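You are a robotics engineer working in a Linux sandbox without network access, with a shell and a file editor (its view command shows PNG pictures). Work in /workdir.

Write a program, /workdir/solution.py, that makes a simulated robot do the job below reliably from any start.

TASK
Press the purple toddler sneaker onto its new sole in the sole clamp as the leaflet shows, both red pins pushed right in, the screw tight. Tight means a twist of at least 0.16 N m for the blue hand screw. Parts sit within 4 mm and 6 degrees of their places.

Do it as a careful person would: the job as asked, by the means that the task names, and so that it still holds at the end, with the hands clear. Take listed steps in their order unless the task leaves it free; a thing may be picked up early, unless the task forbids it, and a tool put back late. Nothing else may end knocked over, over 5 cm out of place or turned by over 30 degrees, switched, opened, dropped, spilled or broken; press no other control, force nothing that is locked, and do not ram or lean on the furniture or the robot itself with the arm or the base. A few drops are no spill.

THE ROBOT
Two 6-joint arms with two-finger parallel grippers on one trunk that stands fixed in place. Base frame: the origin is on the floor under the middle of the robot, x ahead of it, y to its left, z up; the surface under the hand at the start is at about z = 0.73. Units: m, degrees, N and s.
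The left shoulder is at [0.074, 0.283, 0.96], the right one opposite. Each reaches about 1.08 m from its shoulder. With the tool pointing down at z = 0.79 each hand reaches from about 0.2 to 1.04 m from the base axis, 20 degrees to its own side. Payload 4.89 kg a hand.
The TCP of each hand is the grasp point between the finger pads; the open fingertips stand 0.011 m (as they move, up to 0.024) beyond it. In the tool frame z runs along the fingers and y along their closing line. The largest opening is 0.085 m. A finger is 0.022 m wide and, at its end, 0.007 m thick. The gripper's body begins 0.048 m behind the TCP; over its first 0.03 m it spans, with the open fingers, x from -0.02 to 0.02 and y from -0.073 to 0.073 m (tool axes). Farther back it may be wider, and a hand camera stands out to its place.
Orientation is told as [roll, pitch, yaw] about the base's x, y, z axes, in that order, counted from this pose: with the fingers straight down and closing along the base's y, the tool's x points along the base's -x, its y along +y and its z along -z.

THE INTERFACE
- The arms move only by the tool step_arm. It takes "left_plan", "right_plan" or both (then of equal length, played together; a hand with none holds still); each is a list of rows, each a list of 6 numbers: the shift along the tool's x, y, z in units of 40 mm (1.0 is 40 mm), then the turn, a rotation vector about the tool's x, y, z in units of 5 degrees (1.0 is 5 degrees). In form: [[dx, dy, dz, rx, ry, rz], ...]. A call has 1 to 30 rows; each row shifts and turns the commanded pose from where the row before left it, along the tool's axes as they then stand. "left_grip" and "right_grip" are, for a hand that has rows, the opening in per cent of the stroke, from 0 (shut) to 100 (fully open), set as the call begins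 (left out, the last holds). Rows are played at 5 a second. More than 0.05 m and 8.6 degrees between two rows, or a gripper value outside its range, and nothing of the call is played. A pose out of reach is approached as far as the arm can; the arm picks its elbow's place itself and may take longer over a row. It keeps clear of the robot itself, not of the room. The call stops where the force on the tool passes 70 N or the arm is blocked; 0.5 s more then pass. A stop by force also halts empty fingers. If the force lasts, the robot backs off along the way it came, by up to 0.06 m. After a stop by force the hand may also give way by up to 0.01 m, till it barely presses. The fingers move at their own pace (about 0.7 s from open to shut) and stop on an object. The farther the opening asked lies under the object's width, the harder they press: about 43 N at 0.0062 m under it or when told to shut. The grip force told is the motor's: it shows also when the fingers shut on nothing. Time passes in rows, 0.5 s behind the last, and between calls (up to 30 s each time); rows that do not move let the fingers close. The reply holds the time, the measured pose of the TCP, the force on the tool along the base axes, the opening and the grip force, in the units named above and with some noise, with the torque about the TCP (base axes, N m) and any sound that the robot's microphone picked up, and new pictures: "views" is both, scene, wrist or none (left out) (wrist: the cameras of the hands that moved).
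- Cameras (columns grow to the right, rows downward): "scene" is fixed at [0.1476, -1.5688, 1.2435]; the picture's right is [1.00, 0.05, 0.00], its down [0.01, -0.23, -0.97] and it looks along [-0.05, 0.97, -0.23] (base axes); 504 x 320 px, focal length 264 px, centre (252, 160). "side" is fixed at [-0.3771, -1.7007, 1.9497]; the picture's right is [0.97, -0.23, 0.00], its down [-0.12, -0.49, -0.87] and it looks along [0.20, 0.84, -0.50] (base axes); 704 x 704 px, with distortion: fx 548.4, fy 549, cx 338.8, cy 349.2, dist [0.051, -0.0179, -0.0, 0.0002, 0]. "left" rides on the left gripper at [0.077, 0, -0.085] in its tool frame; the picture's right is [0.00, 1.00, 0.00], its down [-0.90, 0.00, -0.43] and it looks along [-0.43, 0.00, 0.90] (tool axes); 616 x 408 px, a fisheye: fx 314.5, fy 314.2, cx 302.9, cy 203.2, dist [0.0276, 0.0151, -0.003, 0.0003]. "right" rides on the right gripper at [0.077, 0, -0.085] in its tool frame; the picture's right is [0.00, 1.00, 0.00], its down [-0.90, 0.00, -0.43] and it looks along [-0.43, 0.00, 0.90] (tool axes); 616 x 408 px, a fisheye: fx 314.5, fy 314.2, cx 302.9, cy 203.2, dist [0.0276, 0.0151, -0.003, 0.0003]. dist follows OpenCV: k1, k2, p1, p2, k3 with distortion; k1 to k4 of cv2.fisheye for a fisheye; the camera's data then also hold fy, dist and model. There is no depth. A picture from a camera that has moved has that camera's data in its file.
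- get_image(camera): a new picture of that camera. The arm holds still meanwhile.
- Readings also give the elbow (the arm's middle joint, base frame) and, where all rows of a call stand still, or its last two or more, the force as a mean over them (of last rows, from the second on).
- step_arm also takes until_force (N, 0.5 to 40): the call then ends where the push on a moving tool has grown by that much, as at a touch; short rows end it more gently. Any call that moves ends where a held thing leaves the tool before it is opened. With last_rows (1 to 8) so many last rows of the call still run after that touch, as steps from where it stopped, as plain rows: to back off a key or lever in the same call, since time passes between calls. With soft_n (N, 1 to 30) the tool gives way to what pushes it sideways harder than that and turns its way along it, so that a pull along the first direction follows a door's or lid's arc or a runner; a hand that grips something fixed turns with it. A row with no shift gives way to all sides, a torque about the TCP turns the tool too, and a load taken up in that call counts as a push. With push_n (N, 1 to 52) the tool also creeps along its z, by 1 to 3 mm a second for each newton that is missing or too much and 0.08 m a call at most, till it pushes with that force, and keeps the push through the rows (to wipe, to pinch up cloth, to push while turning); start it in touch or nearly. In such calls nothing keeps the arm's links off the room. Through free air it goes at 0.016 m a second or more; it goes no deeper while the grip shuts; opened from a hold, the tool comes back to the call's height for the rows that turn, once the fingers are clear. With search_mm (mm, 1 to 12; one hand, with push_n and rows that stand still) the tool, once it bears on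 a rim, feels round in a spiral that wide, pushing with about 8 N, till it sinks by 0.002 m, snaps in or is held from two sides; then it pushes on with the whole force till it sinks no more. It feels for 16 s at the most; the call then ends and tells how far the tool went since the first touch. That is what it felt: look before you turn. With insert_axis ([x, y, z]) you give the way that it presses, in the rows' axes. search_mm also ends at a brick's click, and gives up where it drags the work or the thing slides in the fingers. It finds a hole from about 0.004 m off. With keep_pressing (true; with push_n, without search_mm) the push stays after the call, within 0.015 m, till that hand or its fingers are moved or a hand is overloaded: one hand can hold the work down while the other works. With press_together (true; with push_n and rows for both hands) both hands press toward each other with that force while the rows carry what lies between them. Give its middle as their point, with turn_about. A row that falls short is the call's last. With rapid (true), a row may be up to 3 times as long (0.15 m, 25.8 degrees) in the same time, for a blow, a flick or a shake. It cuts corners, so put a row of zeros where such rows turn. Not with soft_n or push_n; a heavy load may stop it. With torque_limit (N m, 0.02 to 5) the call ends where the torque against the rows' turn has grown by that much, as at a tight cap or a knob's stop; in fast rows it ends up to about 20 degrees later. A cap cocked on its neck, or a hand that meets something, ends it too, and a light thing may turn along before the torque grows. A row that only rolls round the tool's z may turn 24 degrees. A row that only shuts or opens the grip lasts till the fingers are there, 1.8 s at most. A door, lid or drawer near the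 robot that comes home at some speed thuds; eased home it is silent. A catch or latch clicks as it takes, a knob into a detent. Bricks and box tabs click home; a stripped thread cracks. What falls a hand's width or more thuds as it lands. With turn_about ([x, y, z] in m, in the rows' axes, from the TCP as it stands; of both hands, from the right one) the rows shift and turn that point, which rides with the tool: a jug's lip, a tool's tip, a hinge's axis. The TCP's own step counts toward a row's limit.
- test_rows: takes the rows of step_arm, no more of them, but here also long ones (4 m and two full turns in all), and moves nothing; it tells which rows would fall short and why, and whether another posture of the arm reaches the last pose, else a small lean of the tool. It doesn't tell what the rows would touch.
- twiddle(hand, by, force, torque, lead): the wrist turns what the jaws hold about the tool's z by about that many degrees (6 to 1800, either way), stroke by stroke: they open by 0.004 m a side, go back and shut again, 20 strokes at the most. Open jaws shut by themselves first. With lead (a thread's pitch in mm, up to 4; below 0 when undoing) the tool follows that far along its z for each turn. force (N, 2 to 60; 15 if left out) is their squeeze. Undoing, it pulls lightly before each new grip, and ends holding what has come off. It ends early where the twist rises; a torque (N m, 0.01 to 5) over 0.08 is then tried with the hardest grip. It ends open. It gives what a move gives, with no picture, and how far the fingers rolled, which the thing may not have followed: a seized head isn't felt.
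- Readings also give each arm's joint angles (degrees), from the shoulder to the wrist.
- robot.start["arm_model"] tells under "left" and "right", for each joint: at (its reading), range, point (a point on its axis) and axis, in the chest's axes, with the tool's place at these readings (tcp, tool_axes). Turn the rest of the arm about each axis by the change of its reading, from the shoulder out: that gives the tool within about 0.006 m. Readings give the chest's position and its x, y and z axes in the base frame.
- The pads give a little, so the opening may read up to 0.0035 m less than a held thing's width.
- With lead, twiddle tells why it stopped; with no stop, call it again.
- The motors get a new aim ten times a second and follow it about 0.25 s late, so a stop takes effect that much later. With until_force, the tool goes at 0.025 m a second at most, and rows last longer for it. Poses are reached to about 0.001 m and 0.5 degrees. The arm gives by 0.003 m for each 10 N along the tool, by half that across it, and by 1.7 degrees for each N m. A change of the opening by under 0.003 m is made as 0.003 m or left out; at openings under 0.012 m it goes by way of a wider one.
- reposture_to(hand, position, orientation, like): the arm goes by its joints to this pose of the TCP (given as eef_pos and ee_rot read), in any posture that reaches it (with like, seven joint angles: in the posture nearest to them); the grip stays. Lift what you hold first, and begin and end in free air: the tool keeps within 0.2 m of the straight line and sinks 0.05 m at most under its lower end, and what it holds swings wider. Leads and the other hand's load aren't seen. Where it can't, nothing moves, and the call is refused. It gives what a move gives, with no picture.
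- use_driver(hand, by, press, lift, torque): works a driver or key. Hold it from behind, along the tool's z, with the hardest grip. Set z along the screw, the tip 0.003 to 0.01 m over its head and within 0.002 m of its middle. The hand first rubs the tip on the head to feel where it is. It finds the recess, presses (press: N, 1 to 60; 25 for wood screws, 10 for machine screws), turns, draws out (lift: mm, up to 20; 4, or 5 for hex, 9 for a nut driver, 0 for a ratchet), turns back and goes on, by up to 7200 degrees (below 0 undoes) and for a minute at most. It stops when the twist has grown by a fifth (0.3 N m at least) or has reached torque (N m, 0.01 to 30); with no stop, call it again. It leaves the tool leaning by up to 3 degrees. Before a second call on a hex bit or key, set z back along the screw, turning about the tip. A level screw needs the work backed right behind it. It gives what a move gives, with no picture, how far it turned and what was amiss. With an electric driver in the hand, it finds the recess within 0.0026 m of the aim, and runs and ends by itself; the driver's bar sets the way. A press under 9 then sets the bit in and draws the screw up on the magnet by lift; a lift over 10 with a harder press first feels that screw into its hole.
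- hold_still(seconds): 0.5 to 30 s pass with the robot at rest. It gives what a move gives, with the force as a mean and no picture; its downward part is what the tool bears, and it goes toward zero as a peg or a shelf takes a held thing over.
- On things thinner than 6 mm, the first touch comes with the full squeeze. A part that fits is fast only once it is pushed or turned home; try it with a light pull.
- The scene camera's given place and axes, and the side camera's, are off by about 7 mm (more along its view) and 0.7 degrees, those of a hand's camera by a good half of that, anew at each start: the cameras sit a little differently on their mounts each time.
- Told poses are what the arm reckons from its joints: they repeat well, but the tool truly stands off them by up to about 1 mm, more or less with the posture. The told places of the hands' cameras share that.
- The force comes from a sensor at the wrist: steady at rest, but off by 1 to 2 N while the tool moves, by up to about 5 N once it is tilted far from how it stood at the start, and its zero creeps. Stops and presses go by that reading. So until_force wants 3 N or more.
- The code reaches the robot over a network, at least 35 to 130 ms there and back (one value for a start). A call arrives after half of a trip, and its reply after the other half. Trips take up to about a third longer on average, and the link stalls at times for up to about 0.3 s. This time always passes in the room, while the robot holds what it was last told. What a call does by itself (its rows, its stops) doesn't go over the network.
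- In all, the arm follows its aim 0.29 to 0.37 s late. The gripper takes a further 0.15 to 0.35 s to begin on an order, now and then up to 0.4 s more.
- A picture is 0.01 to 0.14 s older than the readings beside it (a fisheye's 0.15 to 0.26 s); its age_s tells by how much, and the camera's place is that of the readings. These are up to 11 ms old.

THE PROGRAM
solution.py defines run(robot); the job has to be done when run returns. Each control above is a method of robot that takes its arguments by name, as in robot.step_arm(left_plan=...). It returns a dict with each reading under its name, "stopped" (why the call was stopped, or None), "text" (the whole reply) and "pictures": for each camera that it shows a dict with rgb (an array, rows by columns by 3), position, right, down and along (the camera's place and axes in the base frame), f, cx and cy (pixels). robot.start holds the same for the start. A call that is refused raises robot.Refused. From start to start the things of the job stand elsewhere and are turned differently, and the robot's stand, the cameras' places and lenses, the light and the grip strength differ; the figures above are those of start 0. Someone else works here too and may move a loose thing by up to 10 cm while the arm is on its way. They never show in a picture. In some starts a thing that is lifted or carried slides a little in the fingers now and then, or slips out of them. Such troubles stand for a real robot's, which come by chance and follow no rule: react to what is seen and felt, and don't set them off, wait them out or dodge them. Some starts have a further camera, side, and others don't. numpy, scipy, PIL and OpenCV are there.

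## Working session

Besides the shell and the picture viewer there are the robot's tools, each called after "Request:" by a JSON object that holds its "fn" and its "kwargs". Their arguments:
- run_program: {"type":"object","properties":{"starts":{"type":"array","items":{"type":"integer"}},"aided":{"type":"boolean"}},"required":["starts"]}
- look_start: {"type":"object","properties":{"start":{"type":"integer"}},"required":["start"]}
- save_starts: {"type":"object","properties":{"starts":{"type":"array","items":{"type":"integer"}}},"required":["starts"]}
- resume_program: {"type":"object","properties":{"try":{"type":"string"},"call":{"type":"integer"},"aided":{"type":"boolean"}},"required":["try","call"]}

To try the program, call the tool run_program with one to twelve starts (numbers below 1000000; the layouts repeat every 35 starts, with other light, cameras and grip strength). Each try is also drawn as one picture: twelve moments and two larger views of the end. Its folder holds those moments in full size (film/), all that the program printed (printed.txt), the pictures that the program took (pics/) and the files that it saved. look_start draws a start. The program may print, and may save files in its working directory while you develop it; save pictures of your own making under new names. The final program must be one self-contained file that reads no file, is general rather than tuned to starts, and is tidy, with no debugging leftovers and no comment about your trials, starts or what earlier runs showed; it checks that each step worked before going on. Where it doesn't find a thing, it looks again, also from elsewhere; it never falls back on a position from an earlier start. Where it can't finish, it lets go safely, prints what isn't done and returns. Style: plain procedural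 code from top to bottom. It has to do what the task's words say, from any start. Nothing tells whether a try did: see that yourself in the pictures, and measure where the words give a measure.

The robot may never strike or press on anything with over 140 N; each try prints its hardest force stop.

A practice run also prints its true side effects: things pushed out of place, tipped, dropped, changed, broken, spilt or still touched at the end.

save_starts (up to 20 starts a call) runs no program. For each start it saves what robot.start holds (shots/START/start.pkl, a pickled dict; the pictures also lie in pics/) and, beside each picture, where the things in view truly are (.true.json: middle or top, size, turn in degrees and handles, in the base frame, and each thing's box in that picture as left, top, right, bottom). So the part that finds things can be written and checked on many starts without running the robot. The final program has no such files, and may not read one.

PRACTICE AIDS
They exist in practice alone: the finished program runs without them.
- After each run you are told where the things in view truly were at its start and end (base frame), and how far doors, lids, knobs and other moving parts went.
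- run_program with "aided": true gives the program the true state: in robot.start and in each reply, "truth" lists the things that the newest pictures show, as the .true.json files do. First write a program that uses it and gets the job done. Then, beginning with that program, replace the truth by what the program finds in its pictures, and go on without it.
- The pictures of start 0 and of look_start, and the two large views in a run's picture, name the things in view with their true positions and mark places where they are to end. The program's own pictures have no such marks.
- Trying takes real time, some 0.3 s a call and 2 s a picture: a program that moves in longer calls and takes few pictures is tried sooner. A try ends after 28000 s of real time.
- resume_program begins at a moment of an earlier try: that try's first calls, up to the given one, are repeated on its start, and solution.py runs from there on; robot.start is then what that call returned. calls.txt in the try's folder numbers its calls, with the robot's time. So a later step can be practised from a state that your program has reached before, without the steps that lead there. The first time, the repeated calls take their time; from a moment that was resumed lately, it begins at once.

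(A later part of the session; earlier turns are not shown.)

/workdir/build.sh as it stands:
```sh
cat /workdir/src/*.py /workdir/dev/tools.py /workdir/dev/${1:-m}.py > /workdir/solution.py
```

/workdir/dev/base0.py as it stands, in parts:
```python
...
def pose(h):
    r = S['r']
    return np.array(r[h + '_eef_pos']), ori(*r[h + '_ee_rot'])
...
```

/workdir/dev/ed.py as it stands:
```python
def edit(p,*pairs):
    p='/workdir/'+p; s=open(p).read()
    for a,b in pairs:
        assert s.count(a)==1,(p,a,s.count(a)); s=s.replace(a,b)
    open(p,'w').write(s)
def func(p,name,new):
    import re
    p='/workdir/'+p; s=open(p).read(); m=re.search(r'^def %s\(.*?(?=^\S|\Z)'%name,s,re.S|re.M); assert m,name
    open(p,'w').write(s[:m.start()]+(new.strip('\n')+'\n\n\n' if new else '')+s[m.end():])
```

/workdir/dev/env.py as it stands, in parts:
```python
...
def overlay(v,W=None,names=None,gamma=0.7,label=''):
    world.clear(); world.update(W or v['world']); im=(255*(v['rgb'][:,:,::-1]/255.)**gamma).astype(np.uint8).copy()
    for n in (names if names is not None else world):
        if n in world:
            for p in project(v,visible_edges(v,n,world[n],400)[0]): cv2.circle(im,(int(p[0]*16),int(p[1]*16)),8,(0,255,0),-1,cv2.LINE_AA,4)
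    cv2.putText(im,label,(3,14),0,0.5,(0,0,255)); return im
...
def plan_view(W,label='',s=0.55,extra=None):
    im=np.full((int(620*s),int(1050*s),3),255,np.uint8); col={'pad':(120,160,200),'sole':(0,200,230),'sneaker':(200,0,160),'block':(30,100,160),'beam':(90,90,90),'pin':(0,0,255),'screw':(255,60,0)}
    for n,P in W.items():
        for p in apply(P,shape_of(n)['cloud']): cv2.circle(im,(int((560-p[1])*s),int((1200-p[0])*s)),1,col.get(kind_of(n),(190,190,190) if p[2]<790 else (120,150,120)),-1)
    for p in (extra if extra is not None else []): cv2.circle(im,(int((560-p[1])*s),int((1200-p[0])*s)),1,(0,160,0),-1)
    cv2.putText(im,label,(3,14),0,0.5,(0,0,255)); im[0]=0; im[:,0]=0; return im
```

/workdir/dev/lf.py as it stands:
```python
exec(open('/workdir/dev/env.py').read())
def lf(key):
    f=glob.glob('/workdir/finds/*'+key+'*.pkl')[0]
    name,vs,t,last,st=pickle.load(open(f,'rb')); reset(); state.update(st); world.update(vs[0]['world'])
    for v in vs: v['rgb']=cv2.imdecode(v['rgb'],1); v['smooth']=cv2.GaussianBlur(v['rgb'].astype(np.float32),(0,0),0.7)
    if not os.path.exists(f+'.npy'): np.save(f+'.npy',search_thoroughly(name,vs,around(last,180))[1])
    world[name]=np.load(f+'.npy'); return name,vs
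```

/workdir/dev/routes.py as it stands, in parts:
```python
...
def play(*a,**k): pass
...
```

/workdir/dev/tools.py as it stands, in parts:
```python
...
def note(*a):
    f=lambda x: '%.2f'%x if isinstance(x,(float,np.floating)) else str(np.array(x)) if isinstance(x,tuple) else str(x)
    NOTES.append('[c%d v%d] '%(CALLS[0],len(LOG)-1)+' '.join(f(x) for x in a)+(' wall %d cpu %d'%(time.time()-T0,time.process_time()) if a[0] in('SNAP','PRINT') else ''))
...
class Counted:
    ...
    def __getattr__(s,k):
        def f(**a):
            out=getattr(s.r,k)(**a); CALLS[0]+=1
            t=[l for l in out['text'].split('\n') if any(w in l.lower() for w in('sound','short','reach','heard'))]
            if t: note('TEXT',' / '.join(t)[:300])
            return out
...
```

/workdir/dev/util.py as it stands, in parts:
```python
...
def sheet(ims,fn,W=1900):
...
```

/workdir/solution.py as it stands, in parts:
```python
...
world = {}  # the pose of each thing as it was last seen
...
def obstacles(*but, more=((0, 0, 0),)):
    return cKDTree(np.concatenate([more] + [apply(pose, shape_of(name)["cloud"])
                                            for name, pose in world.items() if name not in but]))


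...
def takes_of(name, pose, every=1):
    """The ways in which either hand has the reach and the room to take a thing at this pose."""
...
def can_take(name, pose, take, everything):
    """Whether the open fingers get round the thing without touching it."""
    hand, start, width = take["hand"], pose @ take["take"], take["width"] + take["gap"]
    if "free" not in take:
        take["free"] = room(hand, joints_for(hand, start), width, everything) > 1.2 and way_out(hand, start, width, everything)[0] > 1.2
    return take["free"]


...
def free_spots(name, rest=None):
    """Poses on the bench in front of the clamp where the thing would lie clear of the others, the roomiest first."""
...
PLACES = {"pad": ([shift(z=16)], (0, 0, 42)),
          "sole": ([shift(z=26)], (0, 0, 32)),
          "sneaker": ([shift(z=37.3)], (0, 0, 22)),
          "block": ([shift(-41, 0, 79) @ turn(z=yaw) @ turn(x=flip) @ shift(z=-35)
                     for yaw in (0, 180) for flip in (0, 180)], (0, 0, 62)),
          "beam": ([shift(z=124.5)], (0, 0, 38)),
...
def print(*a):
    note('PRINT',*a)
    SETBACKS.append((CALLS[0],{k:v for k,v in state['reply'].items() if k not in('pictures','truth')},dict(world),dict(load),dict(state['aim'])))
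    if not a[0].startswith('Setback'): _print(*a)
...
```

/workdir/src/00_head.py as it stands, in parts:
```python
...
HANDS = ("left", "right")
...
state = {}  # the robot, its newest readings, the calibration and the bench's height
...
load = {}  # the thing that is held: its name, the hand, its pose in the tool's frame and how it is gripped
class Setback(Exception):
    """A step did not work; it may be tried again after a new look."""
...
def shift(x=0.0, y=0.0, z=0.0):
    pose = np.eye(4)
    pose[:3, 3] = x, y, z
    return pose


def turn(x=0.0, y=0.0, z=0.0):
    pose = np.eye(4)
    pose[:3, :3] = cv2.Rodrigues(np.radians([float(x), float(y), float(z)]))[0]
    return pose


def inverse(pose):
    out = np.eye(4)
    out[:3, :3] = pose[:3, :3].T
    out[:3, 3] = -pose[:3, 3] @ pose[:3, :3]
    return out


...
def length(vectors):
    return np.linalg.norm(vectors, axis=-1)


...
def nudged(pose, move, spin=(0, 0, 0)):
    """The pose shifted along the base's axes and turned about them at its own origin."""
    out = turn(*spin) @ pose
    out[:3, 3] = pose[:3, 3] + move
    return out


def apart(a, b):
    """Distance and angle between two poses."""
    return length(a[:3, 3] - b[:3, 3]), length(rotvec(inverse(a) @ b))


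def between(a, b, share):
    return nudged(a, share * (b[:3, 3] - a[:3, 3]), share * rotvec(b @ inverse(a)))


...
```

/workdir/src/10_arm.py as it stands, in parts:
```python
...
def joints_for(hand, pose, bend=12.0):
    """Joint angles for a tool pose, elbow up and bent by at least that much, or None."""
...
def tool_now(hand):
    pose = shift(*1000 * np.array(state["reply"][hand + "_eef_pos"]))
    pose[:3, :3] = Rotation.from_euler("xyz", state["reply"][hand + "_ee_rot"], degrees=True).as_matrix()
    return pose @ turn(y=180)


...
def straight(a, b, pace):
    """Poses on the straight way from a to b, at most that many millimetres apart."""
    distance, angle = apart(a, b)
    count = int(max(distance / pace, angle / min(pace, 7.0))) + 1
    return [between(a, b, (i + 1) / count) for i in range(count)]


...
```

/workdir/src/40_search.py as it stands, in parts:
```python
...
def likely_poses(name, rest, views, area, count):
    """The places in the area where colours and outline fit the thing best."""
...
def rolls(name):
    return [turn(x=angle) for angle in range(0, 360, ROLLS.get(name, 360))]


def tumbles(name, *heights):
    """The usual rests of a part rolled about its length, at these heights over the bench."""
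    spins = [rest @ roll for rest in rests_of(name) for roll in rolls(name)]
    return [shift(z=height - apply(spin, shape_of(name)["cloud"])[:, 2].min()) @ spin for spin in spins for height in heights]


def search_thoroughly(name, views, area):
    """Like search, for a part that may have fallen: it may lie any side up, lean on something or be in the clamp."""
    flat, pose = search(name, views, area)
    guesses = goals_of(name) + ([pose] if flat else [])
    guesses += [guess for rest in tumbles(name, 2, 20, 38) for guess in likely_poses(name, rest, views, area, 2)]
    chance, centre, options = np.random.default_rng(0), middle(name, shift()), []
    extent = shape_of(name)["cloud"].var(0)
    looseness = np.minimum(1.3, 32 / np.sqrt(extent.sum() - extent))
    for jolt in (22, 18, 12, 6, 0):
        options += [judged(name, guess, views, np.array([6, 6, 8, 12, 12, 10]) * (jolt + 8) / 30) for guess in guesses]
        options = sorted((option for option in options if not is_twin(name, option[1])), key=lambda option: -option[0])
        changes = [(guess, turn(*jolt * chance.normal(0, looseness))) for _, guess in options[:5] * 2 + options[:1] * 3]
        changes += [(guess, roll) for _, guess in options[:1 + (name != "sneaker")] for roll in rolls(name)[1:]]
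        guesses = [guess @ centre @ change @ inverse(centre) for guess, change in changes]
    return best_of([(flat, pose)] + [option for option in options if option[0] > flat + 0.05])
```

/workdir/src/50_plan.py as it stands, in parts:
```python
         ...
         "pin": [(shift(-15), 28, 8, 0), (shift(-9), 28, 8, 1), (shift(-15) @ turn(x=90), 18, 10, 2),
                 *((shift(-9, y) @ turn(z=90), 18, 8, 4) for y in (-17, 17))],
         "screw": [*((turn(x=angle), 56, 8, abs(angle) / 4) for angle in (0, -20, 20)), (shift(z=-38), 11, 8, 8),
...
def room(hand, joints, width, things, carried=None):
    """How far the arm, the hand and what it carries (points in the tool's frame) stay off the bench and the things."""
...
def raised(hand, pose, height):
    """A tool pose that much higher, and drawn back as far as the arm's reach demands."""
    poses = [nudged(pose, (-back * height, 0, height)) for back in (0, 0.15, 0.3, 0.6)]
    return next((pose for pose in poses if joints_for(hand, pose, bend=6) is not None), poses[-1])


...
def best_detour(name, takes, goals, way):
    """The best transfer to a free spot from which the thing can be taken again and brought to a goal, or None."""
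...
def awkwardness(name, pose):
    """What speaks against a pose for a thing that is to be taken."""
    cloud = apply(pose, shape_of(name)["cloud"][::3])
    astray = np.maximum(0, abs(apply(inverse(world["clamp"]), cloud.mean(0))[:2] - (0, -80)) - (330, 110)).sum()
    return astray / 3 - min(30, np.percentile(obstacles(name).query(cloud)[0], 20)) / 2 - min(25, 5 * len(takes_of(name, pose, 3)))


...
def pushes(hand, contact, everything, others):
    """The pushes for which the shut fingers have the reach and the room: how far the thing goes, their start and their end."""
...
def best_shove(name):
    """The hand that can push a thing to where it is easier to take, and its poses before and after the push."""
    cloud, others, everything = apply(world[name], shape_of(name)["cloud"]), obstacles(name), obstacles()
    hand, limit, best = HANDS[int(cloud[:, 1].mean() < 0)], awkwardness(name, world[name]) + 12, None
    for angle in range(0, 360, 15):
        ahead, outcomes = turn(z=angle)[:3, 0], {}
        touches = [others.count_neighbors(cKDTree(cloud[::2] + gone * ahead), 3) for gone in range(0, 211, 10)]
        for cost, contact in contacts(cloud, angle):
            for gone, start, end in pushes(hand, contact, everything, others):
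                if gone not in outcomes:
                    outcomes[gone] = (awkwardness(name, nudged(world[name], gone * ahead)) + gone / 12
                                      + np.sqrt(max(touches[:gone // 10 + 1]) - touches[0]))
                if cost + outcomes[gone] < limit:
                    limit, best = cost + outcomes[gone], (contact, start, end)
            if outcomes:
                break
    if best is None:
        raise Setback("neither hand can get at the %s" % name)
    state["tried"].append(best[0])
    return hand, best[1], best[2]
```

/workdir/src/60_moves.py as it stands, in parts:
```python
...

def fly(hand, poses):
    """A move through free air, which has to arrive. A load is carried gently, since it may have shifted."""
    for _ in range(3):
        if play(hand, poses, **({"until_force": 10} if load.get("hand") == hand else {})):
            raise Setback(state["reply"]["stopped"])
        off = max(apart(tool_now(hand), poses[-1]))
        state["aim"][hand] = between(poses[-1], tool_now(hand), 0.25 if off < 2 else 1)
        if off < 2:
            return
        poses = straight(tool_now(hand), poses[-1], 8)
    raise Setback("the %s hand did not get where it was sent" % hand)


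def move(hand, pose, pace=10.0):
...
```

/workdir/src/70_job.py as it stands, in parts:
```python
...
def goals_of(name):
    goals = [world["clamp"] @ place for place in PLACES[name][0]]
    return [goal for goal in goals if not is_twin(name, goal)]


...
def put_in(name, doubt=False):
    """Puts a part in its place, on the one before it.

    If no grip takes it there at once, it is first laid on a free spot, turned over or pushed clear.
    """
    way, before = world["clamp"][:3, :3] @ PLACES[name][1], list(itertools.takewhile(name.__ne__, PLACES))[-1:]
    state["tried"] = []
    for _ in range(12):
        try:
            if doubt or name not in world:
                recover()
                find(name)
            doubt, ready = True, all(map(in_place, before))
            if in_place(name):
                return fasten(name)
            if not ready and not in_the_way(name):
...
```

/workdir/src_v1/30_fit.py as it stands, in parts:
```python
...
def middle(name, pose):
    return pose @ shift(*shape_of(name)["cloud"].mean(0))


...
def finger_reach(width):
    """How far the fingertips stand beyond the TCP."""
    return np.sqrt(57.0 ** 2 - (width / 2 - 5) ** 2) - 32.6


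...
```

```bash
cd /workdir && cat > final.sh <<'E'
cat /workdir/src/*.py | grep -vE '^\s*(note|snap)\(' > /workdir/solution.py
python -m py_compile /workdir/solution.py && grep -nE '\b(note|snap|diff|tru)\(' /workdir/solution.py | grep -v np.diff; wc /workdir/solution.py
E
sh final.sh; python -m pyflakes solution.py 2>&1 | head; cat > /tmp/a.py <<'E'
exec(open('/workdir/dev/lf.py').read())
for key in ('027_start54_119','027_start49_206','027_start55_173'):
    name,vs=lf(key); P=world[name]; print(name,P.round(2))
    takes=takes_of(name,P); ev=obstacles()
    import collections
    c=collections.Counter((t['hand'],t['width'],tuple(np.round(t['grip'][:3,1])), can_take(name,P,t,ev)) for t in takes); print(c)
    way=world["clamp"][:3, :3] @ PLACES[name][1]
    spots=free_spots(name)[:90]
    print(len(spots),[len([take for take in takes if spot[2, :3] @ take["grip"][:3, 2] < -0.3]) for spot in spots[:6]])
E
python /tmp/a.py
```

```text
 1708 11003 84725 /workdir/solution.py
python3.13: No module named pyflakes
first pin [[ -0.01   0.    -1.   719.81]
 [ -1.    -0.     0.01 -20.22]
 [  0.     1.     0.   744.33]
 [  0.     0.     0.     1.  ]]
Counter({('left', 18, (np.float64(0.0), np.float64(0.0), np.float64(1.0)), np.True_): 95, ('right', 18, (np.float64(0.0), np.float64(-0.0), np.float64(-1.0)), np.True_): 95, ('right', 18, (np.float64(0.0), np.float64(0.0), np.float64(1.0)), np.True_): 85, ('left', 18, (np.float64(0.0), np.float64(-0.0), np.float64(-1.0)), np.True_): 84, ('right', 18, (np.float64(-1.0), np.float64(0.0), np.float64(0.0)), np.True_): 74, ('left', 18, (np.float64(-1.0), np.float64(0.0), np.float64(0.0)), np.True_): 72, ('left', 18, (np.float64(1.0), np.float64(-0.0), np.float64(0.0)), np.True_): 66, ('right', 18, (np.float64(1.0), np.float64(-0.0), np.float64(0.0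)), np.True_): 66, ('right', 18, (np.float64(-1.0), np.float64(0.0), np.float64(0.0)), np.False_): 6, ('left', 18, (np.float64(-1.0), np.float64(0.0), np.float64(0.0)), np.False_): 5, ('right', 18, (np.float64(1.0), np.float64(-0.0), np.float64(0.0)), np.False_): 5, ('left', 18, (np.float64(1.0), np.float64(-0.0), np.float64(0.0)), np.False_): 4, ('left', 18, (np.float64(0.0), np.float64(0.0), np.float64(1.0)), np.False_): 2, ('right', 18, (np.float64(0.0), np.float64(-0.0), np.float64(-1.0)), np.False_): 2})
90 [159, 31, 159, 31, 159, 31]
second pin [[ -0.02   0.    -1.   721.66]
 [ -1.    -0.     0.02 -20.52]
 [  0.     1.     0.   743.23]
 [  0.     0.     0.     1.  ]]
Counter({('left', 18, (np.float64(0.0), np.float64(0.0), np.float64(1.0)), np.True_): 95, ('right', 18, (np.float64(0.0), np.float64(-0.0), np.float64(-1.0)), np.True_): 95, ('right', 18, (np.float64(0.0), np.float64(0.0), np.float64(1.0)), np.True_): 85, ('left', 18, (np.float64(0.0), np.float64(-0.0), np.float64(-1.0)), np.True_): 84, ('right', 18, (np.float64(-1.0), np.float64(0.0), np.float64(0.0)), np.True_): 73, ('left', 18, (np.float64(-1.0), np.float64(0.0), np.float64(0.0)), np.True_): 71, ('left', 18, (np.float64(1.0), np.float64(-0.0), np.float64(0.0)), np.True_): 66, ('right', 18, (np.float64(1.0), np.float64(-0.0), np.float64(0.0)), np.True_): 66, ('right', 18, (np.float64(-1.0), np.float64(0.0), np.float64(0.0)), np.False_): 6, ('left', 18, (np.float64(-1.0), np.float64(0.0), np.float64(0.0)), np.False_): 5, ('right', 18, (np.float64(1.0), np.float64(-0.0), np.float64(0.0)), np.False_): 5, ('left', 18, (np.float64(1.0), np.float64(-0.0), np.float64(0.0)), np.False_): 4, ('left', 18, (np.float64(0.0), np.float64(0.0), np.float64(1.0)), np.False_): 2, ('right', 18, (np.float64(0.0), np.float64(-0.0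), np.float64(-1.0)), np.False_): 2})
90 [159, 29, 159, 29, 159, 29]
second pin [[ -0.45  -0.     0.89 724.65]
 [  0.89  -0.     0.45  43.94]
 [  0.     1.     0.   743.78]
 [  0.     0.     0.     1.  ]]
Counter({('right', 18, (np.float64(0.0), np.float64(-0.0), np.float64(-1.0)), np.True_): 93, ('left', 18, (np.float64(0.0), np.float64(-0.0), np.float64(-1.0)), np.True_): 88, ('right', 18, (np.float64(0.0), np.float64(0.0), np.float64(1.0)), np.True_): 78, ('left', 18, (np.float64(0.0), np.float64(0.0), np.float64(1.0)), np.True_): 73, ('left', 18, (np.float64(1.0), np.float64(-0.0), np.float64(0.0)), np.True_): 70, ('right', 18, (np.float64(1.0), np.float64(-0.0), np.float64(0.0)), np.True_): 66, ('left', 18, (np.float64(-1.0), np.float64(0.0), np.float64(0.0)), np.True_): 61, ('left', 18, (np.float64(1.0), np.float64(-0.0), np.float64(0.0)), np.False_): 7, ('right', 18, (np.float64(-1.0), np.float64(0.0), np.float64(0.0)), np.True_): 7, ('left', 18, (np.float64(-1.0), np.float64(0.0), np.float64(0.0)), np.False_): 6, ('right', 18, (np.float64(1.0), np.float64(-0.0), np.float64(0.0)), np.False_): 6, ('right', 18, (np.float64(-1.0), np.float64(0.0), np.float64(0.0)), np.False_): 2, ('left', 18, (np.float64(0.0), np.float64(-0.0), np.float64(-1.0)), np.False_): 1, ('right', 18, (np.float64(0.0), np.float64(-0.0), np.float64(-1.0)), np.False_): 1})
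90 [23, 123, 23, 123, 23, 123]
```

```bash
cd /workdir && python - <<'E'
exec(open('dev/ed.py').read())
edit('src/50_plan.py',("""*((shift(-9, y) @ turn(z=90), 18, 8, 4) for y in (-17, 17))],""","""*((shift(-9, y, z) @ turn(z=90), 18, 5, 4) for y in (-8, 8) for z in (-8, 8))],"""))
E
cat > /tmp/a.py <<'E'
exec(open('/workdir/dev/lf.py').read())
for key in ('027_start54_119','027_start49_206','027_start55_173'):
    name,vs=lf(key); P=world[name]; t0=time.time()
    takes=takes_of(name,P); ev=obstacles()
    way=world["clamp"][:3, :3] @ PLACES[name][1]
    p=best_detour(name,takes,goals_of(name),way)
    print(len(takes),time.time()-t0, p and (p['hand'],p['cost'],p['grip'].round(1),(P@p['take']).round(2),(p['goal']@p['grip']).round(2)))
E
python /tmp/a.py; ls finds | grep -c pkl$; ls finds | grep 027 | grep pkl$ | tr '\n' ' '
```

```text
1221 21.649406671524048 ('right', np.float64(6.049826056130384), array([[-0. , -1. , -0. , -9. ],
       [-0.8,  0. , -0.6, 23. ],
       [ 0.6,  0. , -0.8, 20.5],
       [ 0. ,  0. ,  0. ,  1. ]]), array([[ -0.64,   0.01,   0.77, 699.39],
       [  0.01,   1.  ,  -0.01, -10.94],
       [ -0.77,   0.  ,  -0.64, 767.35],
       [  0.  ,   0.  ,   0.  ,   1.  ]]), array([[  0.  ,  -1.  ,   0.  , 710.38],
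       [ -0.77,  -0.  ,  -0.64,   2.76],
       [  0.64,   0.  ,  -0.77, 759.87],
       [  0.  ,   0.  ,   0.  ,   1.  ]]))
1219 20.19682502746582 ('right', np.float64(6.185954403732749), array([[ 0. ,  1. , -0. , -9. ],
       [ 0.8, -0. , -0.6, 23. ],
       [-0.6,  0. , -0.8, 20.5],
       [ 0. ,  0. ,  0. ,  1. ]]), array([[  0.64,  -0.02,   0.77, 701.27],
       [ -0.01,  -1.  ,  -0.01, -11.18],
       [  0.77,  -0.  ,  -0.64, 766.25],
       [  0.  ,   0.  ,   0.  ,   1.  ]]), array([[ -0.77,  -0.  ,   0.64, 732.02],
       [ -0.  ,   1.  ,   0.  , -29.43],
       [ -0.64,   0.  ,  -0.77, 758.77],
       [  0.  ,   0.  ,   0.  ,   1.  ]]))
1018 17.3196280002594 ('left', np.float64(6.035458393508227), array([[  0. ,  -1. ,  -0. ,  -9. ],
       [  0.9,   0. ,  -0.5,  20.3],
       [  0.5,   0. ,   0.9, -23.2],
       [  0. ,   0. ,   0. ,   1. ]]), array([[  0.45,   0.45,   0.77, 707.98],
       [  0.22,  -0.89,   0.39,  25.51],
       [  0.87,   0.  ,  -0.5 , 764.03],
       [  0.  ,   0.  ,   0.  ,   1.  ]]), array([[ -0.87,  -0.  ,   0.5 , 699.41],
       [ -0.  ,   1.  ,   0.  ,  37.91],
       [ -0.5 ,   0.  ,  -0.87, 761.94],
       [  0.  ,   0.  ,   0.  ,   1.  ]]))
267
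021_start11_027.pkl 022_start5_027.pkl 025_start25_027.pkl 026_start42_027.pkl 027_start48_017.pkl 027_start48_033.pkl 027_start48_039.pkl 027_start48_056.pkl 027_start48_086.pkl 027_start48_143.pkl 027_start48_149.pkl 027_start48_155.pkl 027_start48_172.pkl 027_start48_181.pkl 027_start48_198.pkl 027_start48_217.pkl 027_start48_223.pkl 027_start48_242.pkl 027_start49_017.pkl 027_start49_023.pkl 027_start49_031.pkl 027_start49_034.pkl 027_start49_037.pkl 027_start49_043.pkl 027_start49_060.pkl 027_start49_063.pkl 027_start49_066.pkl 027_start49_083.pkl 027_start49_100.pkl 027_start49_106.pkl 027_start49_112.pkl 027_start49_137.pkl 027_start49_146.pkl 027_start49_163.pkl 027_start49_182.pkl 027_start49_188.pkl 027_start49_191.pkl 027_start49_194.pkl 027_start49_197.pkl 027_start49_200.pkl 027_start49_206.pkl 027_start49_209.pkl 027_start49_212.pkl 027_start49_215.pkl 027_start49_221.pkl 027_start50_017.pkl 027_start50_034.pkl 027_start50_051.pkl 027_start50_068.pkl 027_start50_074.pkl 027_start50_091.pkl 027_start50_108.pkl 027_start50_127.pkl 027_start50_146.pkl 027_start51_017.pkl 027_start51_020.pkl 027_start51_023.pkl 027_start51_029.pkl 027_start51_056.pkl 027_start51_073.pkl 027_start51_082.pkl 027_start51_091.pkl 027_start51_097.pkl 027_start51_118.pkl 027_start51_124.pkl 027_start51_128.pkl 027_start51_134.pkl 027_start51_163.pkl 027_start51_172.pkl 027_start51_189.pkl 027_start51_208.pkl 027_start51_211.pkl 027_start51_214.pkl 027_start51_217.pkl 027_start51_220.pkl 027_start51_223.pkl 027_start51_229.pkl 027_start51_235.pkl 027_start51_238.pkl 027_start51_241.pkl 027_start53_017.pkl 027_start53_034.pkl 027_start53_037.pkl 027_start53_040.pkl 027_start53_057.pkl 027_start53_074.pkl 027_start53_080.pkl 027_start53_086.pkl 027_start53_103.pkl 027_start53_132.pkl 027_start54_017.pkl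 027_start54_023.pkl 027_start54_029.pkl 027_start54_046.pkl 027_start54_052.pkl 027_start54_058.pkl 027_start54_075.pkl 027_start54_084.pkl 027_start54_101.pkl 027_start54_104.pkl 027_start54_110.pkl 027_start54_113.pkl 027_start54_119.pkl 027_start54_122.pkl 027_start54_125.pkl 027_start54_131.pkl 027_start54_134.pkl 027_start54_137.pkl 027_start55_017.pkl 027_start55_020.pkl 027_start55_026.pkl 027_start55_043.pkl 027_start55_047.pkl 027_start55_053.pkl 027_start55_078.pkl 027_start55_095.pkl 027_start55_101.pkl 027_start55_107.pkl 027_start55_128.pkl 027_start55_137.pkl 027_start55_154.pkl 027_start55_173.pkl 027_start55_176.pkl 027_start55_179.pkl 027_start55_185.pkl 027_start55_188.pkl 027_start55_191.pkl 027_start55_194.pkl 027_start55_197.pkl 027_start55_203.pkl 027_start55_206.pkl 027_start56_017.pkl 027_start56_034.pkl 027_start56_051.pkl 027_start56_068.pkl 027_start56_071.pkl 
```

```bash
cd /workdir && for d in runs/026_*; do echo $d $(grep -E 'PRINT' $d/notes.txt | tail -1 | sed 's/PRINT.*wall/wall/') $(tail -1 $d/calls.txt | cut -c1-60); done; cat k.sh; ls runs/027_start56; cat runs/027_start56/printed.txt; tail -5 runs/027_start56/calls.txt; du -sh runs; df -h . | tail -1
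```

```text
runs/026_start17 [c498 v148] wall 2030 cpu 319 500 1575.4 s step_arm
runs/026_start2 [c415 v172] wall 1906 cpu 570 416 1439.9 s step_arm
runs/026_start32 [c327 v107] wall 1359 cpu 124 330 946.1 s step_arm
runs/026_start34 [c364 v117] wall 1574 cpu 176 367 1107.4 s step_arm
runs/026_start38 [c317 v103] wall 1305 cpu 108 320 908.5 s step_arm
runs/026_start39 [c318 v103] wall 1276 cpu 107 321 896.7 s step_arm
runs/026_start42 [c346 v112] wall 1415 cpu 149 349 1023.0 s step_arm
runs/026_start43 [c320 v103] wall 1310 cpu 112 323 918.5 s step_arm
runs/026_start44 [c322 v103] wall 1304 cpu 108 325 883.3 s step_arm
runs/026_start45 [c330 v107] wall 1370 cpu 114 334 961.1 s step_arm
runs/026_start46 [c320 v103] wall 1314 cpu 109 323 913.1 s step_arm
runs/026_start47 [c320 v103] wall 1272 cpu 104 323 878.6 s step_arm
# k.sh RUN_startS : the key events
sed 's/array//g' /workdir/runs/$1/notes.txt | grep -E "PRINT|find|shove|FLIP|DROP|plan|TEXT|Trace|Error|neighb|pushed|moved" | sed 's/  */ /g; s/\[ /[/g; s/\.[0-9]\{1,2\}\([] ]\)/&/g' | awk '/ plan /{sub(/\[[^c].*/,"")} / find /{sub(/\[[^c][^]]*\] /,"")} {print}' | sed 's/[()]//g; s/\.,/,/g; s/PRINT Setback/!/; s/; the commanded.*//' | cut -c1-${W:-130}
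calls.txt
film
film.png
log.pkl
notes.txt
pics
printed.txt
setbacks.pkl
snap.pkl
solution.py
Not done: the block could not be put in its place
269 1095.0 s step_arm
270 1096.0 s step_arm
271 1100.2 s step_arm
272 1101.2 s step_arm
273 1136.8 s step_arm
11G	runs
/dev/vda        252G   13G   69G  15% /
```

```bash
cd /workdir && cut -c1-170 runs/027_start56/notes.txt | sed 's/array//g' | grep -vE '  load|found|between|  shut' | sed -n 1,70p
```

```text
[c30 v13] SNAP pad wall 268 cpu 58
[c30 v13] plan pad True False 1.45 12.00 [ 0.  0. -1.] [ 0.  0. -1.]
[c33 v14] pick pad left 0.37 [-0.24  0.24  0.    0.    0.   -0.04] 0.37 [(([783., 433., 735.]), -173.0, 0)]
[c40 v16] DROP pad 13 28 [688.76 185.89 785.07]
[c42 v16] PRINT Setback: emulated drop wall 326 cpu 62
[c52 v19] find pad 0.43 [ 683.8   178.78  751.29   -8.92  -12.8  -107.97] [(([685., 181., 754.]), -109.0, 13)]
[c52 v19] plan pad True False 3.79 12.00 [ 0.   -0.23 -0.97] [ 0.  0. -1.]
[c55 v20] pick pad left 0.41 [-0.48 -0.03  0.11  0.03  0.01  0.15] 0.18 [(([685., 181., 754.]), -109.0, 13)]
[c71 v26]   down True [ 0.5  -0.01 -0.13] [-0.4 -0.5  0.8]
[c73 v28]   seated [-0.   -0.12  0.29  0.67  0.14 -0.21]
[c77 v30]   after 0.50 [-0.48 -0.37  0.11 -0.01 -0.06 -1.  ] [(([860.,  81., 751.]), -91.0, 0)]
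[c77 v30] SNAP sole wall 450 cpu 85
[c77 v30] plan sole True False 1.53 12.00 [-0.34 -0.02 -0.94] [ 0.01  0.34 -0.94]
[c81 v31] pick sole left 0.53 [ 0.64 -0.24  0.    0.    0.   -0.08] 0.53 [(([819., 296., 735.]), 6.0, 0)]
[c88 v33] DROP sole 27 30 [822.09  90.48 802.43]
[c90 v33] PRINT Setback: emulated drop wall 514 cpu 93
[c100 v36] find sole 0.47 [837.11  88.54 772.07 -16.64  19.79 -87.97] [(([840.,  89., 774.]), -90.0, 22)]
[c100 v36] plan sole True False 4.29 12.00 [-0.27  0.03 -0.96] [ 0.  0. -1.]
[c103 v37] pick sole left 0.53 [ 0.41  0.28  0.14  0.01  0.09 -0.21] 0.06 [(([840.,  89., 774.]), -90.0, 22)]
[c119 v43]   down True [-0.27  0.07  0.55] [ 0.2 -1.6  0. ]
[c121 v45]   seated [-0.19 -0.36  0.84  0.14  0.01 -0.17]
[c125 v47]   after 0.36 [-0.38 -0.57  0.2  -0.86  0.09  0.45] [(([860.,  81., 761.]), -90.0, 0)]
[c125 v47] SNAP sneaker wall 658 cpu 119
[c125 v47] plan sneaker True False 0.60 12.00 [-0. -0. -1.] [ 0.  0. -1.]
[c131 v48] pick sneaker left 0.35 [-1.52  0.88  0.    0.    0.    0.24] 0.35 [(([759., -89., 758.]), 84.0, 0)]
[c138 v50] DROP sneaker 10 35 [742.23 -45.2  788.78]
[c140 v50] PRINT Setback: emulated drop wall 714 cpu 128
[c150 v53] find sneaker 0.46 [746.9  -27.13 731.65   0.     0.   124.77] [(([747., -27., 758.]), 124.0, 0)]
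[c150 v53] plan sneaker True False 1.78 12.00 [ 0.27 -0.42 -0.87] [ 0.02  0.5  -0.87]
[c154 v54] pick sneaker right 0.41 [-0.13  0.1   0.    0.    0.   -0.33] 0.13 [(([747., -27., 758.]), 124.0, 0)]
[c172 v60]   down True [ 1.63 -0.11  2.98] [-1.9  0.6  0.3]
[c174 v62]   seated [-0.12  2.    2.21  0.28  0.77 -0.46]
[c178 v64]   after 0.35 [ 0.05  0.25  0.09 -0.67  0.38 -0.34] [(([860.,  80., 794.]), -91.0, 0)]
[c178 v64] SNAP block wall 915 cpu 171
[c178 v64] plan block True False 2.22 12.00 [ 0.38 -0.32 -0.87] [-0.    0.5  -0.87]
[c183 v65] pick block right 0.50 [-0.02 -0.1   0.    0.    0.    0.53] 0.50 [(([ 964., -158.,  765.]), -40.0, 0)]
[c190 v67] DROP block 26 40 [926.01  55.61 867.28]
[c192 v67] PRINT Setback: emulated drop wall 962 cpu 177
[c202 v70] find block 0.48 [978.78 -29.92 752.06 -40.56 107.59 112.26] [(([976.,   4., 749.]), 7.0, 90)]
[c202 v70] shove block left [965.5   58.56 760.01] [-18.   -31.18   0.  ]
[c206 v70]   shoved False [-18.6  -30.76  -1.41] [ 0.4 -0.6  0.2]
[c216 v73] find block 0.43 [963.4   16.39 745.15  89.76   7.67   7.67] [(([969., -18., 743.]), 9.0, 90)]
[c216 v73] PRINT Setback: neither hand can get at the block wall 1170 cpu 263
[c224 v76] find block 0.47 [963.01  16.39 745.15  89.8    6.98   6.98] [(([969., -18., 743.]), 9.0, 90)]
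[c224 v76] PRINT Setback: neither hand can get at the block wall 1291 cpu 309
[c230 v79] find block 0.48 [962.98  16.42 745.15  89.8    7.04   7.04] [(([969., -18., 743.]), 9.0, 90)]
[c230 v79] PRINT Setback: neither hand can get at the block wall 1413 cpu 357
[c236 v82] find block 0.48 [962.69  16.54 745.15  89.8    7.1    7.1 ] [(([969., -18., 743.]), 9.0, 90)]
[c236 v82] PRINT Setback: neither hand can get at the block wall 1556 cpu 410
[c242 v85] find block 0.48 [962.67  16.41 745.15  89.8    7.08   7.08] [(([969., -18., 743.]), 9.0, 90)]
[c242 v85] PRINT Setback: neither hand can get at the block wall 1698 cpu 461
[c248 v88] find block 0.47 [962.89  16.39 745.15  89.8    6.99   6.99] [(([969., -18., 743.]), 9.0, 90)]
[c248 v88] PRINT Setback: neither hand can get at the block wall 1834 cpu 510
[c254 v91] find block 0.46 [962.96  16.17 745.15  89.81   6.92   6.92] [(([969., -18., 743.]), 9.0, 90)]
[c254 v91] PRINT Setback: neither hand can get at the block wall 2002 cpu 562
[c260 v94] find block 0.49 [962.84  16.24 745.15  89.8    6.97   6.97] [(([969., -18., 743.]), 9.0, 90)]
[c260 v94] PRINT Setback: neither hand can get at the block wall 2163 cpu 612
[c266 v97] find block 0.48 [962.84  16.22 745.15  89.8    7.02   7.02] [(([969., -18., 743.]), 9.0, 90)]
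[c266 v97] PRINT Setback: neither hand can get at the block wall 2293 cpu 661
[c272 v100] find block 0.47 [962.84  16.23 745.15  89.8    7.     7.  ] [(([969., -18., 743.]), 9.0, 90)]
[c272 v100] PRINT Setback: neither hand can get at the block wall 2435 cpu 710
[c272 v100] PRINT Not done: the block could not be put in its place wall 2435 cpu 710
```

```bash
cd /workdir && grep -E 'between|  shut' runs/027_start56/notes.txt | cut -c1-150; grep -h -o 'Setback: [a-zA-Z ]*force[^;]*' runs/02[4-7]*/notes.txt | cut -c1-120 | sed 's/[0-9.]\+/N/g' | sort | uniq -c; cat > /tmp/a.py <<'E'
exec(open('/workdir/dev/lf.py').read())
name,vs=lf('027_start56_071')
sheet([plan_view(world,s=0.9)]+[overlay(v,dict(world),[name]) for v in vs[:2]],'/workdir/v/a.png',1600)
E
python /tmp/a.py
```

```text
[c36 v15]   between 0.35 None [-0.11 -0.15  0.21]
[c37 v15]   shut 52 43.60 6.50 [-0.47 -0.25  2.27]
[c58 v21]   between 0.41 None [-0.49 -0.77  0.25]
[c59 v21]   shut 52 43.60 6.60 [-0.99 -0.38  2.01]
[c84 v32]   between 0.56 None [ 0.24  0.09 -0.19]
[c85 v32]   shut 52 50.40 23.10 [ 0.12 -0.24  0.65]
[c106 v38]   between 0.45 None [ 0.25 -0.44  0.15]
[c107 v38]   shut 52 50.80 22.00 [ 0.9  -0.79  0.74]
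[c134 v49]   between 0.23 None [ 0.2  -1.11  0.13]
[c135 v49]   shut 56 47.20 5.40 [-1.22 -0.76  2.75]
[c157 v55]   between 0.33 None [ 0.58  0.72 -0.58]
[c158 v55]   shut 56 50.40 14.00 [0.04 1.95 2.13]
[c186 v66]   between 0.36 None [ 0.71  0.88 -0.62]
[c187 v66]   shut 27 26.60 26.30 [ 0.58  0.78 -0.55]
```

View /workdir/v/a.png

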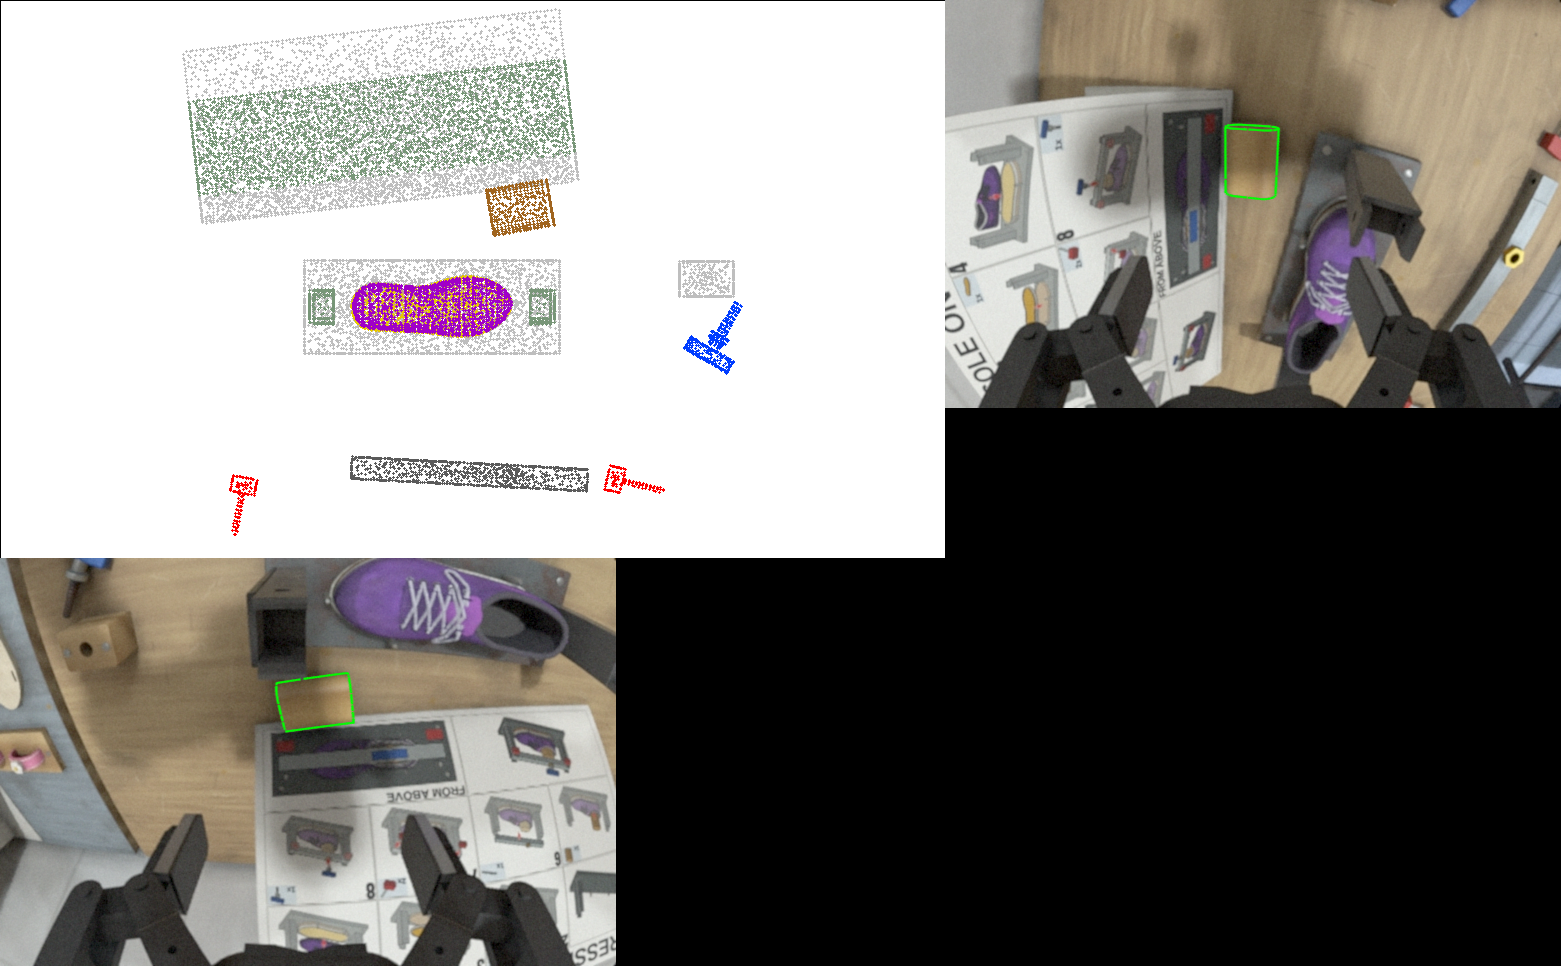

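```bash
cd /workdir && python - <<'E'
exec(open('dev/ed.py').read())
func('src/50_plan.py','pushes','''def pushes(contact, everything, others):
    """The pushes for which shut fingers have the reach and the room: how far the thing goes, the hand, its start and its end."""
    def free(pose, things):
        return all(room(hand, joints_for(hand, raised(hand, pose, height)), 0, things) > 2.5 for height in (0, 20, 45))

    farthest = 0
    for roll, lean, hand, yaw in itertools.product((0, 30, -30), range(0, 61, 15), HANDS[::-1 if contact[1, 3] < 0 else 1], (0, 90, 180, 270)):
        tips = nudged(contact @ turn(z=yaw) @ turn(y=180), (0, 0, np.hypot(roll, lean) / 6), (roll, -lean, 0)) @ shift(z=-finger_reach(0))
        starts = (nudged(tips, -back * contact[:3, 0]) for back in (16, 26, 42))
        start = next((start for start in starts if farthest < 210 and free(start, everything)), None)
        for gone in range(0, 211, 30):
            end = nudged(tips, (gone - 10) * contact[:3, 0])
            if start is None or not free(end, others):
                break
            if gone > farthest:
                farthest = gone
                yield gone, hand, start, end
''')
edit('src/50_plan.py',
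("""    hand, limit, best = HANDS[int(cloud[:, 1].mean() < 0)], awkwardness(name, world[name]) + 12, None""","""    limit, best = awkwardness(name, world[name]) + 12, None"""),
("""for gone, start, end in pushes(hand, contact, everything, others):""","""for gone, *push in pushes(contact, everything, others):"""),
("""(contact, start, end)
""","""(contact, push)
"""),
("    return hand, best[1], best[2]","    return best[1]"))
E
time python dev/tplan.py 0 027_start56_071 027_start56_068
```

```text
score 0.47706276521233354
027_start56_068 block 90 0 drag 1+119s ('left', ([978.79, -29.92, 752.05]), ([965.5 ,  58.56, 760.01]), ([ 0.26,  0.  , -0.97]), ([-18.  , -31.18,   0.  ]))
027_start56_071 block 90 0 drag 1+120s ('right', ([963.41,  16.39, 745.15]), ([973.1 ,  23.34, 777.61]), ([ 0.25,  0.49, -0.83]), ([  0., -96.,   0.]))
real	4m15.156s
user	4m21.224s
sys	0m0.119s
```

```bash
cd /workdir && sh k.sh 027_start53 | sed -n '/DROP beam/,$p' | head -40; python dev/tfind.py 0 027_start53_103 027_start53_132
```

```text
[c312 v102] DROP beam 15 16 [855.28 -18.38 908.29]
[c314 v102] !: emulated drop wall 1724 cpu 399
[c324 v105] find beam 0.43 [[866, -20, 866.], -90.0, 90]
[c324 v105] shove beam right [801.51 131.49 773.15] [0. -156. 0.]
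[c330 v105] shoved False [-0.51 -153.39 -0.45] [2.9 0.4 2.2]
[c340 v108] find beam 0.43 [[866, -20, 866.], -90.0, 90]
[c340 v108] shove beam right [776.27 -124.23 761.95] [9.32 34.77 0. ]
[c342 v108] !: stopped in row 13 right hand: the force on the tool passed its limit at 70 N the readings are from after the stop
[c349 v111] find beam 0.44 [[866, -19, 866.], -90.0, 90]
[c349 v111] shove beam right [805.19 122.57 792.28] [0. -156. 0.]
[c354 v111] shoved False [-1.39 -153.77 -0.48] [1.3 -0.4 0.1]
[c364 v114] find beam 0.43 [[866, -19, 866.], -90.0, 90]
[c364 v114] shove beam right [800.35 -171.92 773.15] [0. 96. 0.]
[c369 v114] shoved False [0.05 95.52 0.05] [3.6 -0.3 2.2]
[c378 v117] find beam 0.43 [[866, -19, 866.], -90.0, 90]
[c378 v117] shove beam right [785.66 -65.13 779.14] [18. 31.18 0. ]
[c382 v117] shoved False [18.64 29.83 0.76] [0.6 -1. 0.5]
[c392 v120] find beam 0.51 [[866, -19, 866.], -90.0, 90]
[c392 v120] plan beam False True 3.05 12.00 
[c399 v122] !: the fingers did not get round the beam wall 3314 cpu 1078
[c406 v125] find beam 0.44 [[866, -19, 866.], -90.0, 90]
[c406 v125] shove beam right [786.36 31.51 776.92] [18. -31.18 0. ]
[c410 v125] shoved False [17.84 -29.71 -0.02] [0.3 -0.3 0.9]
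[c419 v128] find beam 0.49 [[866, -19, 866.], -90.0, 90]
[c419 v128] plan beam False True 4.84 12.00 
[c429 v131] !: stopped in row 6 left hand: the force on the tool changed by as much as was asked
[c444 v134] find beam 0.38 [[865, -22, 874.], -90.0, 90]
[c444 v134] shove beam right [806.15 124.04 802.83] [0. -156. 0.]
[c449 v134] shoved False [-0.15 -153.54 -0.73] [3.6 -0.3 2.5]
[c459 v137] find beam 0.42 [[863, -20, 866.], -90.0, 90]
[c459 v137] shove beam right [788.08 80.64 776.92] [9.32 -34.77 0. ]
[c463 v137] shoved False [10.12 -34.54 0.78] [0.9 -0.5 0.9]
[c472 v140] find beam 0.51 [[863, -20, 866.], -90.0, 90]
[c472 v140] plan beam False True 3.33 12.00 
[c499 v146] PRINT Not done: the beam could not be put in its place wall 4314 cpu 1550
027_start53_103 beam 0.48 col 0.97 [-0.  1.  1.] tilt 91 90 21s
027_start53_132 beam 0.37 col 0.91 [  32.   35. -103.] tilt 170 90 21s
```

```bash
cd /workdir && cat > /tmp/a.py <<'E'
exec(open('/workdir/dev/lf.py').read())
name,vs=lf('027_start53_103')
sheet([overlay(v,dict(world),[name]) for v in vs[:3]],'/workdir/v/a.png',1900)
E
python /tmp/a.py
```

```text
(no output)
```

View /workdir/v/a.png

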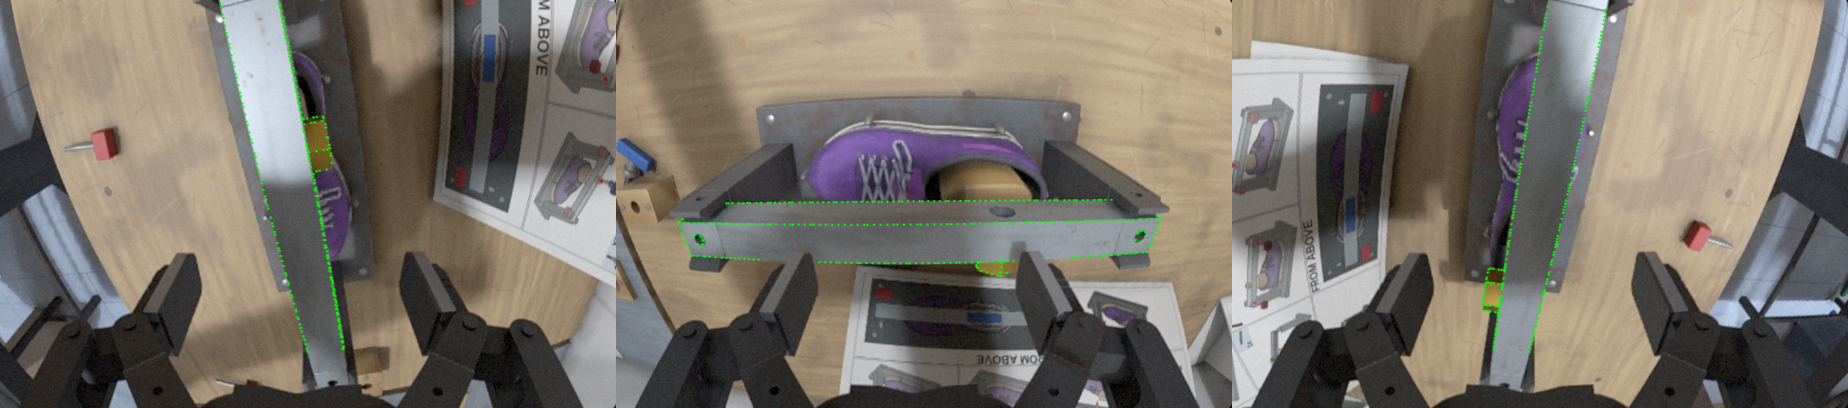

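```bash
cd /workdir && python - <<'E'
exec(open('dev/ed.py').read())
func('src/60_moves.py','fly','''def fly(hand, poses):
    """A move through free air, which has to arrive. With a load, and down among the things, it stops at a touch."""
    for _ in range(3):
        for gentle, stage in itertools.groupby(poses, lambda pose: load.get("hand") == hand or pose[2, 3] < state["bench"] + 175):
            if play(hand, stage, **({"until_force": 10} if gentle else {})):
                raise Setback(state["reply"]["stopped"])
        off = max(apart(tool_now(hand), poses[-1]))
        state["aim"][hand] = between(poses[-1], tool_now(hand), 0.25 if off < 2 else 1)
        if off < 2:
            return
        poses = straight(tool_now(hand), poses[-1], 8)
    raise Setback("the %s hand did not get where it was sent" % hand)
''')
edit('src/40_search.py',
("""    guesses = goals_of(name) + ([pose] if flat else [])
    guesses += [guess for rest in tumbles(name, 2, 20, 38) for guess in likely_poses(name, rest, views, area, 2)]
    chance, centre, options = np.random.default_rng(0), middle(name, shift()), []
""","""    chance, centre, options = np.random.default_rng(0), middle(name, shift()), []
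    guesses = [goal @ centre @ roll @ inverse(centre) for goal in goals_of(name) for roll in rolls(name)] + ([pose] if flat else [])
    guesses += [guess for rest in tumbles(name, 2, 20, 38) for guess in likely_poses(name, rest, views, area, 2)]
"""))
edit('src/70_job.py',("for _ in range(12):","for _ in range(18):"))
edit('dev/tools.py',("""            if t: note(""","""            if out.get('stopped') and 'as was asked' not in out['stopped'] and 'torque' not in out['stopped']: t.append('STOP '+out['stopped'])
            if max(length(out[h+'_ft_force']) for h in HANDS)>35: t.append('FORCE %s %s'%(out['left_ft_force'],out['right_ft_force']))
            if t: note("""))
E
python dev/tfind.py 0 027_start53_103 027_start53_132; sh build.sh m; grep -h TEXT runs/02[67]*/notes.txt | sed 's/.*TEXT//' | cut -c1-100| sort | uniq -c | sort -rn | head
```

```text
027_start53_103 beam 0.48 col 0.97 [-0.  1.  1.] tilt 91 90 21s
027_start53_132 beam 0.47 col 0.96 [1. 1. 0.] tilt 89 90 22s
     10  heard: thud
```

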